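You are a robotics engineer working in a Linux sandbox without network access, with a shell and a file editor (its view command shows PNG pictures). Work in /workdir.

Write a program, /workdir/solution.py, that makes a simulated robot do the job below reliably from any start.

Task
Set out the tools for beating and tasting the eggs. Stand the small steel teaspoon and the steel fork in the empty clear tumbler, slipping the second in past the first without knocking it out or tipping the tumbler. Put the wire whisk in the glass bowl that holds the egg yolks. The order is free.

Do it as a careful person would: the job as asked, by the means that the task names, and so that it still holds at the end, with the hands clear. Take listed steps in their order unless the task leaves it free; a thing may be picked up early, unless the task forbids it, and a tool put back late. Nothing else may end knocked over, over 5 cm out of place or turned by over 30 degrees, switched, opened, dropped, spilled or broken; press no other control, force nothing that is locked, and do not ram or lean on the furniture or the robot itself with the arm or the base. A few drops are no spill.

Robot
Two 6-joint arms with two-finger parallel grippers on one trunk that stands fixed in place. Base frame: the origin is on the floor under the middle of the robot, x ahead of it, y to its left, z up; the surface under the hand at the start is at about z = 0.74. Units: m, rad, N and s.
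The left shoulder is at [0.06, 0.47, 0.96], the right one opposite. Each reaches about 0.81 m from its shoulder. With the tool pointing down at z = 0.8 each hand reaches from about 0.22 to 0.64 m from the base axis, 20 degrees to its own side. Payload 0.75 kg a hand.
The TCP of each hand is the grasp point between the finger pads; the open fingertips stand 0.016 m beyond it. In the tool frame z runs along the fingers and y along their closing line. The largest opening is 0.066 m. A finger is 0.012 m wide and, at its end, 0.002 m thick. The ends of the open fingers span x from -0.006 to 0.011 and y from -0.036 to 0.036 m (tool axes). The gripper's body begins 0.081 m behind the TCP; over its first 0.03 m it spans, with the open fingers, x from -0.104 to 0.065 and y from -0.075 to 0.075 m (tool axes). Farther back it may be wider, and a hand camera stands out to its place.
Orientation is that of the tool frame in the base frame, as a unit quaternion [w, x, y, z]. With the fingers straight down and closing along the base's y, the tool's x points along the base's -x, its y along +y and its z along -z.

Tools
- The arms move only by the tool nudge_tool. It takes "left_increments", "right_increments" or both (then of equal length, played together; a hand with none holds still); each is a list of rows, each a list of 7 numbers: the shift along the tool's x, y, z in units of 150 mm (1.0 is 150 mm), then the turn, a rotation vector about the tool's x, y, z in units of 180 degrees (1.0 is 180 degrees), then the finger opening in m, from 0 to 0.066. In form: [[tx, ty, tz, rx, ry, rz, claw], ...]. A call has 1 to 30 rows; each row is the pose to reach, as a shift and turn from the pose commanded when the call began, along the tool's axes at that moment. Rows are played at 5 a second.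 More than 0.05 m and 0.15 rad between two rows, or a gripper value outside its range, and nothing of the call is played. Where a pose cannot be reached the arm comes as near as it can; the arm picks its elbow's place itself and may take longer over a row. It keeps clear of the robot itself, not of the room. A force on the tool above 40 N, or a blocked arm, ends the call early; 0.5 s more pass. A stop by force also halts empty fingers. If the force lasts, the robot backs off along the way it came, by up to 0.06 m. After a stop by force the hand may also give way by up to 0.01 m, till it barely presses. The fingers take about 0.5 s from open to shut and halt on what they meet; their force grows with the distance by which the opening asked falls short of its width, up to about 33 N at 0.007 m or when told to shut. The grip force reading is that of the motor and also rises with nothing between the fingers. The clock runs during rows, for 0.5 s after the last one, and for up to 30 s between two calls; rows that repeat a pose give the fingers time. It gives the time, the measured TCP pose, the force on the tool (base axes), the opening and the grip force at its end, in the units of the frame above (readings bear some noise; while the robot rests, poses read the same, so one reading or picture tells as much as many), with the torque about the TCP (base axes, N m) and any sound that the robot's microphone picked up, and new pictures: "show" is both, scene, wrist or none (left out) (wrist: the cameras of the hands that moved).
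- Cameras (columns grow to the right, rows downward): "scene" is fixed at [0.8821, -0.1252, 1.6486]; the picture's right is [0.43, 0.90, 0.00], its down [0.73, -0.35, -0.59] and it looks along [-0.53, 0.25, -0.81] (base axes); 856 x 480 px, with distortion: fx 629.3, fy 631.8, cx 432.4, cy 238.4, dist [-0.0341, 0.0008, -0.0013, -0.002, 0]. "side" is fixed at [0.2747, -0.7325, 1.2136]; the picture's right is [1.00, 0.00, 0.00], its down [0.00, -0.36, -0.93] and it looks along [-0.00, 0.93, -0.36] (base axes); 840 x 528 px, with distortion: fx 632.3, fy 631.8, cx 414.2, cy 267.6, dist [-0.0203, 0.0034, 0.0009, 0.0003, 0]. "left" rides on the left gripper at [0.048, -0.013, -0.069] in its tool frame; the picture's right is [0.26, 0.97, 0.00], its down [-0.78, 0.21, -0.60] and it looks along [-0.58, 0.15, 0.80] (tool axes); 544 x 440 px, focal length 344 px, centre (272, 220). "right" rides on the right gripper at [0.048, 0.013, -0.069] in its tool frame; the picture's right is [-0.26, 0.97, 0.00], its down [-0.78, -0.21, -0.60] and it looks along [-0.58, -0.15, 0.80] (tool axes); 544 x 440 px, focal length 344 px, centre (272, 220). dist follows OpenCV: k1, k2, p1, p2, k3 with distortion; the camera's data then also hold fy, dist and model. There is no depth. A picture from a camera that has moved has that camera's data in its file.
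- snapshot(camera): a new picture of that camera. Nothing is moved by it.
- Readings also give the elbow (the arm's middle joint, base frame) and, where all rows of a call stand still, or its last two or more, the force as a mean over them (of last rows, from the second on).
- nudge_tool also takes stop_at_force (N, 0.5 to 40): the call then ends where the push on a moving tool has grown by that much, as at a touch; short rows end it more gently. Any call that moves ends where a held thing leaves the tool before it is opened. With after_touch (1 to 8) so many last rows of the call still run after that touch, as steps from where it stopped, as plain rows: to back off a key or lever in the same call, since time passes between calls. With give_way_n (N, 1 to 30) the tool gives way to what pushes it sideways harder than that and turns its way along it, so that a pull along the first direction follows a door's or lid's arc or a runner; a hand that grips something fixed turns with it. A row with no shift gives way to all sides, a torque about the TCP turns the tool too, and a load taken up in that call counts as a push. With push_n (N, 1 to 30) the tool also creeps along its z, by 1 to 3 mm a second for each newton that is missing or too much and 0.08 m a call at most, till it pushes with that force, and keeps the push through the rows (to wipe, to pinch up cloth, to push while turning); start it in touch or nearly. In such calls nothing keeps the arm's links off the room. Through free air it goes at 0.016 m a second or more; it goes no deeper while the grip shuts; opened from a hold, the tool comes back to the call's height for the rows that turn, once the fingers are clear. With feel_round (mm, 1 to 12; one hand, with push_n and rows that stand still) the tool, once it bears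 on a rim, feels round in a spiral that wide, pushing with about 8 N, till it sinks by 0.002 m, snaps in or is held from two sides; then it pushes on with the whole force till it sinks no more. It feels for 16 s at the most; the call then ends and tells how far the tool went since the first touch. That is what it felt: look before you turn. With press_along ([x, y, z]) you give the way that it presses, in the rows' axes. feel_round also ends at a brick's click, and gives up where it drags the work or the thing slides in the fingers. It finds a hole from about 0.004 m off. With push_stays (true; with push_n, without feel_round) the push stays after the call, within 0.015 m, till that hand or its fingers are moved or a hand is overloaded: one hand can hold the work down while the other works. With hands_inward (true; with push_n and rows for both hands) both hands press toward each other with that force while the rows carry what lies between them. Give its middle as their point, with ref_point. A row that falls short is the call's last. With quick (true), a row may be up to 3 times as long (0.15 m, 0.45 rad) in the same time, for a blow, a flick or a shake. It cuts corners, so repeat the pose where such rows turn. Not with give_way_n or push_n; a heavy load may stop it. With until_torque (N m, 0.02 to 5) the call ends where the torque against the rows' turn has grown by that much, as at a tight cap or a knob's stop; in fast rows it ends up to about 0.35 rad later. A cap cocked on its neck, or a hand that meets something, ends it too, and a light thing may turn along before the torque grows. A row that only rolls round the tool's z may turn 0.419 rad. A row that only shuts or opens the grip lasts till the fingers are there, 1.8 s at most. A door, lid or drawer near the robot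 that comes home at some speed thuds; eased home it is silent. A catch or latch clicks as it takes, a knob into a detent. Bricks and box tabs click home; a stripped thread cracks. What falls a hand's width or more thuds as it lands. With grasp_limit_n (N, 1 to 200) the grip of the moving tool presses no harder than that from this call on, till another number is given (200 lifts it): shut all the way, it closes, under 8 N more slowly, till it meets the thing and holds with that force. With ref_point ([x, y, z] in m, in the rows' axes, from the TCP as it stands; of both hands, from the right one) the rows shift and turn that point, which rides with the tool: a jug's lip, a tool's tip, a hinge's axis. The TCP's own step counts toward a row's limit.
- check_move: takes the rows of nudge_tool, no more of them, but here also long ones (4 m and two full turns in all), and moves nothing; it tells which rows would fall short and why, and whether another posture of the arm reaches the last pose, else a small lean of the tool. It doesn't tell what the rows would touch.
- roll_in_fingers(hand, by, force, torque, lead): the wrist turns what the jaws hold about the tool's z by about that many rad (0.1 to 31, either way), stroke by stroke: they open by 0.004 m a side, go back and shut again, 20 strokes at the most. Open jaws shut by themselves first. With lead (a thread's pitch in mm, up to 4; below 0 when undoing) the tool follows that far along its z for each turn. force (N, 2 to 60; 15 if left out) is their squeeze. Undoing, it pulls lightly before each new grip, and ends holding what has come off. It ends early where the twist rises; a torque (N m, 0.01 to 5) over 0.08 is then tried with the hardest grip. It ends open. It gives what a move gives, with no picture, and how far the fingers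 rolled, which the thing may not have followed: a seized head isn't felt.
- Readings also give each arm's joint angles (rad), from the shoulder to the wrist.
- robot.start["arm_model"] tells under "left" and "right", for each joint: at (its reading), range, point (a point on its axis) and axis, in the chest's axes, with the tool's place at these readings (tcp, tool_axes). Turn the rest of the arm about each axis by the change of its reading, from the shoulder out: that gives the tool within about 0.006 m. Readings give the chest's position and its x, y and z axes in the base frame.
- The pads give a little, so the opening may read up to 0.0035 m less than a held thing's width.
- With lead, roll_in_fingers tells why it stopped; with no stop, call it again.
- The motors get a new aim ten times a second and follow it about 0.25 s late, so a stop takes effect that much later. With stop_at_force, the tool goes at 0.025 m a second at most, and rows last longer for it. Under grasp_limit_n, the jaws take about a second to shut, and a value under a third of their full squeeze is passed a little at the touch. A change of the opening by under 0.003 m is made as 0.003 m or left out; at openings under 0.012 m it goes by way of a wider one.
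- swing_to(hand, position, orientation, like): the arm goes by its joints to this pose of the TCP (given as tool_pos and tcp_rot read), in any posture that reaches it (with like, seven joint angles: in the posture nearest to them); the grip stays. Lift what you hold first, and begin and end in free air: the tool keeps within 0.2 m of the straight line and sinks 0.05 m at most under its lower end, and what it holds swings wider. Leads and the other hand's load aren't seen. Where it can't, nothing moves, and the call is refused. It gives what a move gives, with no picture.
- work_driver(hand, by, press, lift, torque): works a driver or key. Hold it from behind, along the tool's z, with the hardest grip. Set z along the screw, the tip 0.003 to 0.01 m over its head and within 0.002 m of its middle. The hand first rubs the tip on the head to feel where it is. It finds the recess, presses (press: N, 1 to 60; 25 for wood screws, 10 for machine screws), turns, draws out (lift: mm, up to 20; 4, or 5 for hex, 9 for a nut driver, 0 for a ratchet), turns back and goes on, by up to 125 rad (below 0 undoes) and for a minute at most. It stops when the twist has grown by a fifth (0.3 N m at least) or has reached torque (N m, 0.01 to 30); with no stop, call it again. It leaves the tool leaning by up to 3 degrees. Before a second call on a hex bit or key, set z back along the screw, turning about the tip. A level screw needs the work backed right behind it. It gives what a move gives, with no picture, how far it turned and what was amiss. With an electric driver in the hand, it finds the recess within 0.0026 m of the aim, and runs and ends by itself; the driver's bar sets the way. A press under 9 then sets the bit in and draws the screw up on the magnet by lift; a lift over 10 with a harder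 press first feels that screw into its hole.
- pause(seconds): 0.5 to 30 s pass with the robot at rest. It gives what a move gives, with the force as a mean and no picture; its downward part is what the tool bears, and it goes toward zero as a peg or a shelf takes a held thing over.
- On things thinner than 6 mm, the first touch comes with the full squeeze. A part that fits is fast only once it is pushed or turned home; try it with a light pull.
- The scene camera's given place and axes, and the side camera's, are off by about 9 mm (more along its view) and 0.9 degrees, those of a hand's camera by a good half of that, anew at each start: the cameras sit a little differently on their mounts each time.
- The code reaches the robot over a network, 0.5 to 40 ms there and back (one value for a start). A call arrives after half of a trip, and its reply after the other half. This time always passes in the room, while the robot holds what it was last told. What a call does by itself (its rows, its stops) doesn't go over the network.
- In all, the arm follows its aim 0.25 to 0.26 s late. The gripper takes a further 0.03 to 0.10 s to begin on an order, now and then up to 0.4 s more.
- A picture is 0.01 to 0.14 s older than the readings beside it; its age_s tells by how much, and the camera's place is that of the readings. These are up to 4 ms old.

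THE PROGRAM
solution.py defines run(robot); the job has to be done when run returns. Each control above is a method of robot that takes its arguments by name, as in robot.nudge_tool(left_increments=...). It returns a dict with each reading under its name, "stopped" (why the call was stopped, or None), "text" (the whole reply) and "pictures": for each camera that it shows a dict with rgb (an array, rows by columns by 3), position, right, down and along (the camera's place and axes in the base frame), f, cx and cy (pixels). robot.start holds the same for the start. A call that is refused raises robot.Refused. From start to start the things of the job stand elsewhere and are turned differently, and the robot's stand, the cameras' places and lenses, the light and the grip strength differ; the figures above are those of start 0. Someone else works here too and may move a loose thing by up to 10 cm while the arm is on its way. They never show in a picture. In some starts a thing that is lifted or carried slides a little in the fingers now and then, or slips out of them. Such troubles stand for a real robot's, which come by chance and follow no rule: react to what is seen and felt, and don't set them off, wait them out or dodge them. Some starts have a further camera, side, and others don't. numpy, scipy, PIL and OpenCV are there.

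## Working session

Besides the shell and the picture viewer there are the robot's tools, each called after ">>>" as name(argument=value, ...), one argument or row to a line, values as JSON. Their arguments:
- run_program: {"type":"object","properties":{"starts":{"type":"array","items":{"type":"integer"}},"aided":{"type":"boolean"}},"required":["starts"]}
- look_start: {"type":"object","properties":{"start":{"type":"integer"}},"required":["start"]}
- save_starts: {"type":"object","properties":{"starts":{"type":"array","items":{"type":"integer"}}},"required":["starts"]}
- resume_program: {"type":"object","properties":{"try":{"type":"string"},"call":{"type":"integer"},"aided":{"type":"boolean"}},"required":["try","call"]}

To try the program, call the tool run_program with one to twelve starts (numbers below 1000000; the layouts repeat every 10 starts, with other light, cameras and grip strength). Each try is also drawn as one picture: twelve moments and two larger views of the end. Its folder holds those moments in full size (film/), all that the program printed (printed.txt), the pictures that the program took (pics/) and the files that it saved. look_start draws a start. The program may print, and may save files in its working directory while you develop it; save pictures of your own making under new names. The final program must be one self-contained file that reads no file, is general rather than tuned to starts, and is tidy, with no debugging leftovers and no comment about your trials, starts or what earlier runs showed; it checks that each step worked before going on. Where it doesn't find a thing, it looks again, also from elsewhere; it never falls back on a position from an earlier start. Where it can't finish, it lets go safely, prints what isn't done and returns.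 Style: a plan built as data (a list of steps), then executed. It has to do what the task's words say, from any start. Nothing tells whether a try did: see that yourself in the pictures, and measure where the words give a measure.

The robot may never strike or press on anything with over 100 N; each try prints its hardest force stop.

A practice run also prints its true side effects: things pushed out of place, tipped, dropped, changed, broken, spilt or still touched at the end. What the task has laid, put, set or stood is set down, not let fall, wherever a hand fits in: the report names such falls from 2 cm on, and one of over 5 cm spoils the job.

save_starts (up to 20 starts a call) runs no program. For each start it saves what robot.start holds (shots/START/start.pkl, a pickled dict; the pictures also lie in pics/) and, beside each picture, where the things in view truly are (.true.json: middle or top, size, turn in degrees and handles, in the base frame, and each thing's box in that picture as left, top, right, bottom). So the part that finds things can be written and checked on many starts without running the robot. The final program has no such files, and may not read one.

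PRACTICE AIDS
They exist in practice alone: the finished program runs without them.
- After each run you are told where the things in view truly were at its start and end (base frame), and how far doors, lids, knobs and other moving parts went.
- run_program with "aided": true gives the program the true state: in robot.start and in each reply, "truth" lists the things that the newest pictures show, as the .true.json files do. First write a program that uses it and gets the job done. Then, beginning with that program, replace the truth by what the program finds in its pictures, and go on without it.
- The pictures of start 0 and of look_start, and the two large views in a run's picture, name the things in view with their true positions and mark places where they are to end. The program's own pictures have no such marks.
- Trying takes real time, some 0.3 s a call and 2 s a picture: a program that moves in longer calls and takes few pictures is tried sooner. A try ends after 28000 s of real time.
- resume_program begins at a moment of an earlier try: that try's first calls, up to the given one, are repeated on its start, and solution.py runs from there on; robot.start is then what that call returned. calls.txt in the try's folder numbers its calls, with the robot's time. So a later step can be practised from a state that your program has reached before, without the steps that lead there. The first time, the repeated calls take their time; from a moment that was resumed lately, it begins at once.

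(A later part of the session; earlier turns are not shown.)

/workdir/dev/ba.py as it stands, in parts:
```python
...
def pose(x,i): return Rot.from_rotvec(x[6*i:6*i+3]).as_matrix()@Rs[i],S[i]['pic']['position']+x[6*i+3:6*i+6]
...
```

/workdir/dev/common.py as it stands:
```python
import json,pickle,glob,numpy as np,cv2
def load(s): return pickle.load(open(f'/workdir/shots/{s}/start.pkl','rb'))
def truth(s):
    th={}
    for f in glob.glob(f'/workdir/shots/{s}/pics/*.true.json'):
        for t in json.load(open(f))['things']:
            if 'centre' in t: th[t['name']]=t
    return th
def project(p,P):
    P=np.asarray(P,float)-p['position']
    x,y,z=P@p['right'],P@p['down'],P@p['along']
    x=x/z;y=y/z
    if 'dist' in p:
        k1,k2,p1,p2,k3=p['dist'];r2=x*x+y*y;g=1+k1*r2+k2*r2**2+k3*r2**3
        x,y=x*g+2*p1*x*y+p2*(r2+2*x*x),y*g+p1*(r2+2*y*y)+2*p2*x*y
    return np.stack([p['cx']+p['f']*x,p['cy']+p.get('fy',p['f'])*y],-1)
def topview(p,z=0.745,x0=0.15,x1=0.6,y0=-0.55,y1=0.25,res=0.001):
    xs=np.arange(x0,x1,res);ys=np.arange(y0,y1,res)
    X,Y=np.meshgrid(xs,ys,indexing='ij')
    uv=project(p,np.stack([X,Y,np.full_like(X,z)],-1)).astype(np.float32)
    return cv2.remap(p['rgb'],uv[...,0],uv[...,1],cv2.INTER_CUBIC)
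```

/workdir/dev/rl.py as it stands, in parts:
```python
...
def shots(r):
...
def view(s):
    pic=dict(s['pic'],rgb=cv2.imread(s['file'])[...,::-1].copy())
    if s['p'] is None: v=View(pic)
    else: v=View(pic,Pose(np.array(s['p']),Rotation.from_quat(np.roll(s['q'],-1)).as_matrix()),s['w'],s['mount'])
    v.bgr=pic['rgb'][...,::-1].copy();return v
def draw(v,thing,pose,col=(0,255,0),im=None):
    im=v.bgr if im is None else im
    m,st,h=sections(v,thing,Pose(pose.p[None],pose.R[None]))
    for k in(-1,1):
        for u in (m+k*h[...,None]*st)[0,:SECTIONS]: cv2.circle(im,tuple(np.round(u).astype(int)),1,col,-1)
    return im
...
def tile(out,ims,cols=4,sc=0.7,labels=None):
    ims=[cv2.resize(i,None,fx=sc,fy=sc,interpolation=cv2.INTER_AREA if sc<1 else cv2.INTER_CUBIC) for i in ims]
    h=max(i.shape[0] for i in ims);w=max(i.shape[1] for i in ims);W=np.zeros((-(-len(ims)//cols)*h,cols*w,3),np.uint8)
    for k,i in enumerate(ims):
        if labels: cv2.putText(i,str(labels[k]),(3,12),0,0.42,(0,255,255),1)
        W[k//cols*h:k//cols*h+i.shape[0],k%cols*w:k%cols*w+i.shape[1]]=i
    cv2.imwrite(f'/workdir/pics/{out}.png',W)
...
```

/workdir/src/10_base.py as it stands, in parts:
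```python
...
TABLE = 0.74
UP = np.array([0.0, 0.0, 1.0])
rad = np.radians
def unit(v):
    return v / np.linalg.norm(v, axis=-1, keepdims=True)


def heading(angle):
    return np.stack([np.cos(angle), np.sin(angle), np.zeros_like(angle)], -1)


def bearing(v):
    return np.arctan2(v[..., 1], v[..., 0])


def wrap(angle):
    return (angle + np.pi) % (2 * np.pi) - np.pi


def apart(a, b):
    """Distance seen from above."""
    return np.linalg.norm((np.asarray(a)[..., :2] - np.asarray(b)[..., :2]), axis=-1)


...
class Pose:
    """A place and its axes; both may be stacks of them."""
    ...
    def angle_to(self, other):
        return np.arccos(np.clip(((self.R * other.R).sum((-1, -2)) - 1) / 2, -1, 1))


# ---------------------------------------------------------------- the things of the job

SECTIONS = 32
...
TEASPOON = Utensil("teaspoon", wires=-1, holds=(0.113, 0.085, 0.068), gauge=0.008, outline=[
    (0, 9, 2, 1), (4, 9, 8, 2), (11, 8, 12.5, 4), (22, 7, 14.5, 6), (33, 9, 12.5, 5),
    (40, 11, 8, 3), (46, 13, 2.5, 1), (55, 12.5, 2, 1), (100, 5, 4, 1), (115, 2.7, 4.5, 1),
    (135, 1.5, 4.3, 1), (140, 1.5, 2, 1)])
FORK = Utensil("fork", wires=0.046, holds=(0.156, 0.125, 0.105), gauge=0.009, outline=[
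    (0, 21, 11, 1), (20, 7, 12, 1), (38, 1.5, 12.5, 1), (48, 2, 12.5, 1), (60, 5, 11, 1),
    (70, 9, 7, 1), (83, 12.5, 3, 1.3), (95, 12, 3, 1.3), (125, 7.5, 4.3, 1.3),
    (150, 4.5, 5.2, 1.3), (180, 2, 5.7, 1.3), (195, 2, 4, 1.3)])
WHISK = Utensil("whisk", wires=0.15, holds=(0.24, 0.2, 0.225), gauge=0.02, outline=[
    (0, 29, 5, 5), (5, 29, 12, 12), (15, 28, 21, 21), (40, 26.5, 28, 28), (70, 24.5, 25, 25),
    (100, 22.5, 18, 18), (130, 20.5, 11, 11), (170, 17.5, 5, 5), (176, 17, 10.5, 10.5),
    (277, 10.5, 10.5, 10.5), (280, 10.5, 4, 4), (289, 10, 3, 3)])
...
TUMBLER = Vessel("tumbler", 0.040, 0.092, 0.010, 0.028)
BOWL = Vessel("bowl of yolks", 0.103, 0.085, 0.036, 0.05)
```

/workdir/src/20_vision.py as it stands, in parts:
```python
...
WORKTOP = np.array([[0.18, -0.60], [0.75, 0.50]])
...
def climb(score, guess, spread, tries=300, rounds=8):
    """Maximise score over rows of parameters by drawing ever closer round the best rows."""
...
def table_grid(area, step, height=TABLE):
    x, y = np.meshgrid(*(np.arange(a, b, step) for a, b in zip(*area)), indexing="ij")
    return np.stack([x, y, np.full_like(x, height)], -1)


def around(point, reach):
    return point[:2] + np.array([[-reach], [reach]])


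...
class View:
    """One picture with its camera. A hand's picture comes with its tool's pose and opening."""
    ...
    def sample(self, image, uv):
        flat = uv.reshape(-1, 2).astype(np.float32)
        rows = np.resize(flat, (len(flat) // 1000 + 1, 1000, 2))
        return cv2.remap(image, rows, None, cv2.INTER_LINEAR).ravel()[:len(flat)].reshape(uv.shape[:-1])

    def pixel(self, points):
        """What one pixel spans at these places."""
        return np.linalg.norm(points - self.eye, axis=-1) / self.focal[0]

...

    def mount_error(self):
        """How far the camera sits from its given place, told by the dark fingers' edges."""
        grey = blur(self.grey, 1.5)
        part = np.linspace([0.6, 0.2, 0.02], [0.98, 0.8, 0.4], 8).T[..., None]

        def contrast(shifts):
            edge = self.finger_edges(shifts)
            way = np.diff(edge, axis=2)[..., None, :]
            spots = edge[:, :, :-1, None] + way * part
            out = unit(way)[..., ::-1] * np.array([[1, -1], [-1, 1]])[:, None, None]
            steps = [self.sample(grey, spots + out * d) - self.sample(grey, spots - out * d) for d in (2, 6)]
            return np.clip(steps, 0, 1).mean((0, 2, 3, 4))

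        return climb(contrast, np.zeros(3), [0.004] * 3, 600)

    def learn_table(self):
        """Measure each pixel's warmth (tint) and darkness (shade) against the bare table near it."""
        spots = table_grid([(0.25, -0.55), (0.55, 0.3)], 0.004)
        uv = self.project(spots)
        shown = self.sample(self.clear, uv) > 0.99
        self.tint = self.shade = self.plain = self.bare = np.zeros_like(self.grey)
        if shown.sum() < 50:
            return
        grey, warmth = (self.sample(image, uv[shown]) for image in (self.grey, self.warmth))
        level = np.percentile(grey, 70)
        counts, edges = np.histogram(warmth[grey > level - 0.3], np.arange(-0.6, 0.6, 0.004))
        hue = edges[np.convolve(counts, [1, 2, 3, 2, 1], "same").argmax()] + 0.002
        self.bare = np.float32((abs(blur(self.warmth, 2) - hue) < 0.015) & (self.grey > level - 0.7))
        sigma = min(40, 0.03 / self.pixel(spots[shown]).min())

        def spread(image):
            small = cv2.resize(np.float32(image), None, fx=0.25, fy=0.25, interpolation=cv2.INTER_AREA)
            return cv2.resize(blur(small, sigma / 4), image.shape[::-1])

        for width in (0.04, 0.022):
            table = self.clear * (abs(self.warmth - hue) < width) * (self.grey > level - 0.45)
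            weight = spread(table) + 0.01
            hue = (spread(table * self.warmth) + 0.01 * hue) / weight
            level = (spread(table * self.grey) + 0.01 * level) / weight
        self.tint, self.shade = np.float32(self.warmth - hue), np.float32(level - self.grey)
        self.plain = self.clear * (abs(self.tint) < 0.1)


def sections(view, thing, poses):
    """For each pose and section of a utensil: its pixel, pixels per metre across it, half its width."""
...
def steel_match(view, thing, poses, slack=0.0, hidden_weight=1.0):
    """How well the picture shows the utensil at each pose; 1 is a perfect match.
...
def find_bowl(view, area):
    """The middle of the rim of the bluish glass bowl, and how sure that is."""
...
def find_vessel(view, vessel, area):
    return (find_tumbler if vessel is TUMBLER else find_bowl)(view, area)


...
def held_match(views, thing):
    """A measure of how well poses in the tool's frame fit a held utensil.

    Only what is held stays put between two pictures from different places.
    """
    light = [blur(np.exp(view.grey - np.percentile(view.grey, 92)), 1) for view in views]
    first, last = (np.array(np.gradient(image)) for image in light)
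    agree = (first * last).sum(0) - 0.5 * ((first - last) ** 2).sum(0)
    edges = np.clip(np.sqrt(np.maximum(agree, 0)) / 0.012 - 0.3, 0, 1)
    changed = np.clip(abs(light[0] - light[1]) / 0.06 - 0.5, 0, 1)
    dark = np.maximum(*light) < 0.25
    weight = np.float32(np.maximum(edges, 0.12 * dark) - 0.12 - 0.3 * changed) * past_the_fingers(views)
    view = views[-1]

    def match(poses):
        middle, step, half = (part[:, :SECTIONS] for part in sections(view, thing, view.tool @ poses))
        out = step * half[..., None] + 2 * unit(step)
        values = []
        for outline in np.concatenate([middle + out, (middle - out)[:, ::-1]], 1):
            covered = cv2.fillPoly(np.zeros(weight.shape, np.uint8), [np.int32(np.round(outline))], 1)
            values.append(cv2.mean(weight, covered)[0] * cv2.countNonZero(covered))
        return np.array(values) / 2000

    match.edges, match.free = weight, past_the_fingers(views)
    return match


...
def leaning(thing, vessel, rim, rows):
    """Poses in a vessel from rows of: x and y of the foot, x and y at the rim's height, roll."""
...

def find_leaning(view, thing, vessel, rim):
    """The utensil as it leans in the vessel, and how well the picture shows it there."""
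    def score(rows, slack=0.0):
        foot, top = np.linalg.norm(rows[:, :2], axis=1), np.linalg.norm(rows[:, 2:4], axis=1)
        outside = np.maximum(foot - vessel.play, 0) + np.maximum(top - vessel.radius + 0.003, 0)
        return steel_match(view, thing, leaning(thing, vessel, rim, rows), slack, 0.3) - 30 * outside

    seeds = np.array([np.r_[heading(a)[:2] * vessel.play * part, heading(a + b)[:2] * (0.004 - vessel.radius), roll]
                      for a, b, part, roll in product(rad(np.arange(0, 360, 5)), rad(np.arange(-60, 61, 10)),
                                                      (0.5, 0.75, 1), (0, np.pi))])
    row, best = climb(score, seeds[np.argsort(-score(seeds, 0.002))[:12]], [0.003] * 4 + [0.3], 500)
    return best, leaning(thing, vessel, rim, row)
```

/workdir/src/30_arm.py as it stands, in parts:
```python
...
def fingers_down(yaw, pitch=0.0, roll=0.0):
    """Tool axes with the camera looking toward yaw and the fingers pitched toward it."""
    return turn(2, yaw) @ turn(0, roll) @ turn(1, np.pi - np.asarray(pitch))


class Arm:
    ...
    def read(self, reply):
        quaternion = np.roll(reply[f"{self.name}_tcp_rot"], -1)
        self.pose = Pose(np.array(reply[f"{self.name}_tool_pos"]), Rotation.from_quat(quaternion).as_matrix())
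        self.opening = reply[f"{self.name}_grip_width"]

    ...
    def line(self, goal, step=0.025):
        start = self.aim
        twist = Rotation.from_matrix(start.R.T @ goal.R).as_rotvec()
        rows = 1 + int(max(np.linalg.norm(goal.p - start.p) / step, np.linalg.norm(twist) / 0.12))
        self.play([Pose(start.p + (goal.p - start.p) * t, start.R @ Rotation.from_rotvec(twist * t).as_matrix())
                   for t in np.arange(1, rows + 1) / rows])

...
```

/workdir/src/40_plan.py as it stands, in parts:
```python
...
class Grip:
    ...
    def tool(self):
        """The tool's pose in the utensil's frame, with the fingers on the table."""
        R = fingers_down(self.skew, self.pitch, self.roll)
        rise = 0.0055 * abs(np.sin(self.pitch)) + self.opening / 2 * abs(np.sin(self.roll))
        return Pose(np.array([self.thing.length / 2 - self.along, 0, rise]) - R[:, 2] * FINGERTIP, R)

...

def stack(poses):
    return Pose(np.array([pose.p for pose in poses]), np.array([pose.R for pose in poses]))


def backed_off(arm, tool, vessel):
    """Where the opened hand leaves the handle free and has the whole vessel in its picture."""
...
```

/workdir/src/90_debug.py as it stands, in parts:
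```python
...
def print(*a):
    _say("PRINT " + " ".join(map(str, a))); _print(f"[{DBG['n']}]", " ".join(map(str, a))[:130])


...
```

```bash
cd /workdir; cat > dev/y2.py <<'E'
exec(open('/workdir/dev/rl.py').read())
from common import load,truth
ims=[]
for s in (19,14,16,0):
    st=load(s);v=View(st['pictures']['scene']);rim,sc=find_bowl(v,WORKTOP)
    uv=v.project(table_grid(around(rim,0.06),0.003,TABLE+0.015));y=v.sample(v.yellow-np.median(v.yellow[v.plain>0]),uv)
    print(s,np.percentile(y,[80,90,97]),np.percentile(v.sample(v.tint,uv),[80,90,97]))
    u=v.project(rim).astype(int);ims.append(st['pictures']['scene']['rgb'][u[1]-80:u[1]+80,u[0]-100:u[0]+100,::-1].copy())
tile('m1',ims,cols=4,sc=1.3)
E
python3 dev/y2.py
```

```text
19 [0.029 0.043 0.088] [0.018 0.049 0.124]
14 [0.053 0.203 0.521] [0.054 0.297 0.634]
16 [0.105 0.396 0.592] [0.169 0.547 0.758]
0 [0.511 0.614 0.638] [0.662 0.762 0.784]
```

View /workdir/pics/m1.png

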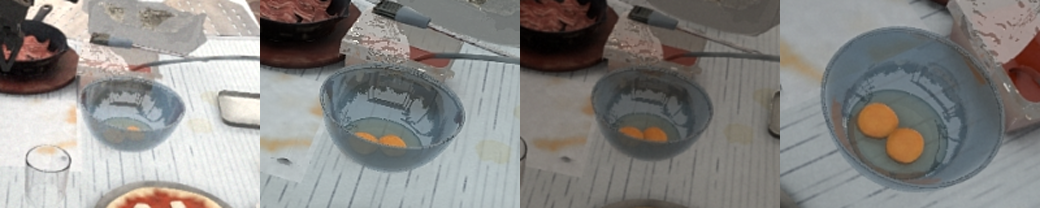

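```bash
cd /workdir; python3 - <<'E'
s=open('/workdir/src/20_vision.py').read()
a=s.index("def find_leaning")
s=s[:a]+'''def find_leaning(view, thing, vessel, rim, yaw):
    """How well the picture shows the utensil leaning in the vessel, and its pose; yaw is the likeliest."""
    def score(rows, slack=0.0):
        poses = leaning(thing, vessel, rim, rows)
        foot, top = np.linalg.norm(rows[:, :2], axis=1), np.linalg.norm(rows[:, 2:4], axis=1)
        outside = np.maximum(foot - vessel.play, 0) + np.maximum(top - vessel.radius + 0.003, 0)
        turned = np.clip(abs(wrap(bearing(poses.R[..., 0]) - yaw)) - 0.3, 0, 0.7)
        return steel_match(view, thing, poses, slack, 0.3) - 30 * outside - 0.3 * turned

    seeds = np.array([np.r_[heading(a)[:2] * vessel.play * part, heading(a + b)[:2] * (0.004 - vessel.radius), roll]
                      for a, b, part, roll in product(rad(np.arange(0, 360, 6)), rad(np.arange(-60, 61, 12)),
                                                      (-0.5, 0, 0.5, 0.75, 1), (0, np.pi / 2, np.pi))])
    row, best = climb(score, seeds[np.argsort(-score(seeds, 0.002))[:12]], [0.003] * 4 + [0.3], 500)
    return best, leaning(thing, vessel, rim, row)
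'''
s=s.replace('''    def mount_error(self):''','''    def outlines(self, thing, poses, margin):
        """The utensil's outline in the picture at each pose, widened by so many pixels."""
        middle, step, half = (part[:, :SECTIONS] for part in sections(self, thing, poses))
        out = step * half[..., None] + margin * unit(step)
        return np.int32(np.round(np.concatenate([middle + out, (middle - out)[:, ::-1]], 1)))

    def hide(self, thing, pose, margin):
        """Leave the steel of this utensil, and so many metres round it, out of later searches."""
        outline = self.outlines(thing, stack([pose]), 0)
        cv2.fillPoly(self.plain, outline, 0)
        cv2.polylines(self.plain, outline, True, 0, int(2 * margin / self.pixel(pose.p)) + 1)

    def mount_error(self):''')
a=s.index("        middle, step, half = (part[:, :SECTIONS] for part in sections(view, thing, view.tool @ poses))");b=s.index("    match.edges, match.free")
s=s[:a]+'''        values = []
        for outline in view.outlines(thing, view.tool @ poses, 2):
            covered = cv2.fillPoly(np.zeros(weight.shape, np.uint8), [outline], 1)
            values.append(cv2.mean(weight, covered)[0] * cv2.countNonZero(covered))
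        return np.array(values) / 2000

'''+s[b:]
s=s.replace("self.tint = self.shade = self.plain = self.bare = np.zeros_like(self.grey)","self.tint, self.shade, self.plain, self.bare = np.zeros((4, *self.grey.shape), np.float32)")
open('/workdir/src/20_vision.py','w').write(s)
p=open('/workdir/src/40_plan.py').read()
st='''def stack(poses):
    return Pose(np.array([pose.p for pose in poses]), np.array([pose.R for pose in poses]))


'''
p=p.replace(st,'');open('/workdir/src/40_plan.py','w').write(p)
b=open('/workdir/src/10_base.py').read()
b=b.replace("# ---------------------------------------------------------------- the things of the job",st+"# ---------------------------------------------------------------- the things of the job")
open('/workdir/src/10_base.py','w').write(b)
E
cat > dev/h3.py <<'E'
exec(open('/workdir/dev/rl.py').read())
ims=[];lab=[]
for r in sys.argv[2:]:
    SS=shots(r);END=SS[-1]['truth']
    for s in SS:
        if s['cam']=='scene' or s['load'] or not s['stack'] or s['stack'][-1] not in('deliver','sight','confirm'): continue
        v=view(s);T=s['truth']
        ves=TUMBLER if apart(v.tool.p,s['rims']['tumbler'])<0.1 else BOWL
        if ves.name[:4] not in sys.argv[1]: continue
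        rim,sc=find_vessel(v,ves,around(s['rims'][ves.name],0.06));out=f"{r[4:]} {s['n']} rim {sc:.2f}"
        if ves is TUMBLER and T['teaspoon']['tilt']<15: continue
        for th,col in(((FORK,(0,255,255)),(TEASPOON,(0,255,0))) if ves is TUMBLER else ((WHISK,(0,255,0)),)):
            t=T[th.name];inside=t['tilt']>15;t0=time.time()
            sc,P=find_leaning(v,th,ves,rim,rad(END[th.name]['yaw']+8))
            out+=f" | {th.name[:4]} {'IN ' if inside else 'out'} {sc:.2f} yaw {np.degrees(bearing(P.R[:,0])):.0f} tilt {-np.degrees(np.arcsin(P.R[2,0])):.0f}"+(f" ({t['yaw']:.0f} {t['tilt']})" if inside else '')
            if inside: draw(v,th,P,col);v.hide(th,P,0.003)
        print(out,f'{time.time()-t0:.1f}s')
E
python3 dev/h3.py tumb,bowl 012_start0 013_start1 013_start2 013_start3 013_start4 013_start5
cat src/10_base.py src/20_vision.py src/30_arm.py > solution.py; cat >> solution.py <<'E'
def run(robot):
    np.set_printoptions(precision=4, suppress=True)
    arm = Arm(robot, "right")
    def lag(t): print(t, ((arm.pose.p - arm.aim.p) * 1000).round(), round(np.degrees(arm.pose.angle_to(arm.aim)), 1), arm.opening)
    arm.claw = 0.03
    arm.line(Pose(np.array([0.34, -0.15, 0.95]), fingers_down(0.5, 0.2))); arm.line(arm.aim + UP * -0.05); lag("down")
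    arm.line(arm.aim + UP * 0.05); lag("up")
    for k in range(2):
        r = robot.nudge_tool(right_increments=[[0.0] * 6 + [arm.claw]])
        goal = arm.pose
        t0 = r["time"]
        r = robot.swing_to(hand="right", position=goal.p.tolist(), orientation=np.roll(Rotation.from_matrix(goal.R).as_quat(), 1).tolist(), like=r["right_joint angles"])
        if k == 0: print(r["text"][:300])
        arm.read(r); arm.aim = goal; lag(f"swung {r['time'] - t0:.1f}")
        arm.line(arm.aim + UP * -0.05); lag("down")
        arm.line(arm.aim + UP * 0.05); lag("up")
        arm.line(arm.aim + UP * -0.05); lag("down")
E
```

```text
start0 42 rim 1.00 | fork out 0.51 yaw -82 tilt 74 | teas IN  0.87 yaw -153 tilt 59 (-152 54) 0.8s
start0 47 rim 0.90 | fork out 0.45 yaw 78 tilt 68 | teas IN  0.88 yaw -150 tilt 56 (-152 54) 0.7s
start0 82 rim 1.00 | fork IN  0.86 yaw -91 tilt 52 (-94 58) | teas IN  0.82 yaw -147 tilt 67 (-160 71) 1.5s
start0 134 rim 0.79 | whis out 0.57 yaw 6 tilt 34 0.7s
start0 165 rim 0.74 | whis IN  0.65 yaw -6 tilt 16 (-1 23) 0.7s
start1 84 rim 0.98 | fork out 0.51 yaw -180 tilt 48 | teas IN  0.83 yaw -179 tilt 59 (-176 54) 0.8s
start1 88 rim 0.98 | fork out 0.52 yaw 176 tilt 55 | teas IN  0.82 yaw -175 tilt 51 (-176 54) 1.1s
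start1 125 rim 1.00 | fork IN  0.80 yaw -99 tilt 48 (-97 58) | teas IN  0.81 yaw -156 tilt 72 (-162 71) 0.7s
start1 165 rim 0.83 | whis out 0.62 yaw 15 tilt 31 1.4s
start1 199 rim 0.77 | whis IN  0.70 yaw -0 tilt 24 (-5 48) 0.8s
start2 98 rim 0.73 | fork out 0.70 yaw -87 tilt 82 | teas IN  0.90 yaw -172 tilt 60 (-166 56) 1.7s
start2 102 rim 0.98 | fork out 0.51 yaw -180 tilt 57 | teas IN  0.81 yaw -177 tilt 59 (-177 55) 0.7s
start2 148 rim 0.98 | fork out 0.47 yaw -72 tilt 81 | teas IN  0.73 yaw -176 tilt 53 (-177 55) 0.7s
start2 183 rim 0.98 | fork IN  0.84 yaw -94 tilt 53 (-96 58) | teas IN  0.89 yaw -159 tilt 74 (-167 73) 1.6s
start3 41 rim 0.98 | fork out 0.54 yaw 44 tilt 70 | teas IN  0.87 yaw -121 tilt 51 (-118 54) 0.7s
start3 44 rim 0.98 | fork out 0.46 yaw -113 tilt 56 | teas IN  0.81 yaw -117 tilt 56 (-118 54) 0.7s
start3 79 rim 0.98 | fork IN  0.89 yaw 170 tilt 49 (170 58) | teas IN  0.76 yaw -135 tilt 71 (-129 73) 1.6s
start3 119 rim 0.77 | whis out 0.56 yaw 11 tilt 23 0.8s
start3 149 rim 0.79 | whis IN  0.57 yaw -3 tilt 18 (-1 22) 0.7s
start4 101 rim 0.96 | fork out 0.47 yaw -79 tilt 81 | teas IN  0.80 yaw -177 tilt 60 (178 54) 0.9s
start4 106 rim 0.98 | fork out 0.48 yaw 68 tilt 73 | teas IN  0.82 yaw 168 tilt 56 (178 54) 1.0s
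start4 139 rim 0.94 | fork IN  0.75 yaw -104 tilt 61 (-102 58) | teas IN  0.71 yaw -167 tilt 72 (176 78) 0.9s
start4 181 rim 0.84 | whis out 0.55 yaw 15 tilt 25 1.2s
start4 212 rim 0.72 | whis IN  0.54 yaw 2 tilt 32 (0 22) 1.0s
start5 44 rim 0.83 | fork out 0.58 yaw -68 tilt 84 | teas IN  0.61 yaw -150 tilt 56 (-143 54) 0.9s
start5 48 rim 1.00 | fork out 0.63 yaw 103 tilt 80 | teas IN  0.80 yaw 130 tilt 56 (133 53) 1.8s
start5 87 rim 1.00 | fork out 0.50 yaw 106 tilt 68 | teas IN  0.76 yaw 127 tilt 55 (133 53) 1.9s
start5 123 rim 0.98 | fork IN  0.71 yaw -81 tilt 61 (-78 40) | teas IN  0.67 yaw 125 tilt 79 (129 81) 0.7s
start5 162 rim 0.95 | whis out 0.57 yaw 15 tilt 33 1.6s
start5 194 rim 0.85 | whis IN  0.63 yaw -3 tilt 26 (4 47) 0.7s
```

>>> run_program(
  starts=[5],
  aided=true,
)

```text
start 5: the program ran to its end; ended at 14 s after 13 calls; force stops 0; side effects: none; picture: runs/016_start5/film.png
truly, at the start (base frame, m): teaspoon middle [0.419, -0.021, 0.747], turned 111.0 degrees; tumbler top [0.319, 0.069, 0.752], turned 171.0 degrees; fork middle [0.353, -0.142, 0.751], turned -171.0 degrees; whisk middle [0.36, -0.22, 0.767], turned 0.0 degrees; glass bowl middle [0.583, 0.271, 0.783], turned 0.0 degrees; tumbler middle [0.319, 0.069, 0.786], turned 171.0 degrees; clean paper towel middle [0.378, 0.255, 0.74], its own corners [[0.264, 0.14, 0.74], [0.492, 0.14, 0.74], [0.492, 0.37, 0.74], [0.264, 0.37, 0.74]], 100% lying open; burnt crumb middle [0.256, 0.27, 0.743], turned 95.0 degrees; stained paper towel middle [0.358, 0.288, 0.741], its own corners [[0.233, 0.173, 0.74], [0.483, 0.175, 0.741], [0.482, 0.403, 0.74], [0.23, 0.401, 0.74]], 100% lying open; piece of mozzarella middle [0.594, 0.025, 0.754], turned 167.0 degrees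; egg yolk middle [0.557, 0.26, 0.749]; piece of mozzarella middle [0.573, -0.041, 0.754], turned 114.0 degrees; egg yolk middle [0.599, 0.272, 0.749]; basil leaf middle [0.604, -0.059, 0.752], turned 140.0 degrees; piece of mozzarella middle [0.634, -0.023, 0.754], turned 160.0 degrees; piece of mozzarella middle [0.659, 0.041, 0.754], turned 3.0 degrees
truly, at the end (base frame, m): teaspoon middle [0.419, -0.021, 0.747], turned 111.0 degrees; tumbler top [0.319, 0.069, 0.752], turned 171.0 degrees; fork middle [0.353, -0.142, 0.751], turned -171.0 degrees; whisk middle [0.347, -0.306, 0.765], turned -42.0 degrees; glass bowl middle [0.583, 0.271, 0.783], turned 0.0 degrees; tumbler middle [0.319, 0.069, 0.786], turned 171.0 degrees; piece of mozzarella middle [0.573, -0.041, 0.754], turned 114.0 degrees; basil leaf middle [0.604, -0.059, 0.752], turned 140.0 degrees; piece of mozzarella middle [0.62, -0.091, 0.754], turned 71.0 degrees; clean paper towel middle [0.378, 0.255, 0.74], its own corners [[0.264, 0.14, 0.74], [0.492, 0.14, 0.74], [0.492, 0.37, 0.74], [0.264, 0.37, 0.74]], 100% lying open; piece of mozzarella middle [0.594, 0.025, 0.754], turned 167.0 degrees; burnt crumb middle [0.256, 0.27, 0.743], turned 95.0 degrees; stained paper towel middle [0.358, 0.288, 0.741], its own corners [[0.233, 0.173, 0.74], [0.483, 0.175, 0.741], [0.482, 0.403, 0.74], [0.23, 0.401, 0.74]], 100% lying open; piece of mozzarella middle [0.634, -0.023, 0.754], turned 160.0 degrees; margherita pizza middle [0.64, -0.025, 0.75], turned 40.0 degrees; pizza pan middle [0.64, -0.025, 0.747], turned 0.0 degrees
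down [1. 2. 8.] 0.8 0.0301
up [ -1.  -1. -11.] 1.5 0.0301
time: 5.8
left_tool_pos: [0.337, 0.1076, 1.0091]
left_tcp_rot: [-0.004, 0.001, 1.0, 0.005]
left_ft_force: [4.0, -5.5, 1.8]
left_torque: [0.21, 0.08, -0.01]
left_grip_width: 0.0661
left_grip_force: 0.2
left_joint angles: [0.916, 0.351, 0.0, 1.264, 0.002, 1.541, 0.915]
left_elbow: [0.1572, 0.344, 1.22
swung 0.7 [-0. -0. -1.] 0.3 0.0301
down [-1. -0. -1.] 0.4 0.0301
up [ -3.  -3. -19.] 2.6 0.0301
down [-1. -0. -1.] 0.4 0.0301
swung 0.7 [-0. -1. -2.] 0.3 0.0301
down [-1. -1. -1.] 0.5 0.0301
up [ -5.  -6. -19.] 2.6 0.0301
down [-1. -0. -1.] 0.4 0.0301
```

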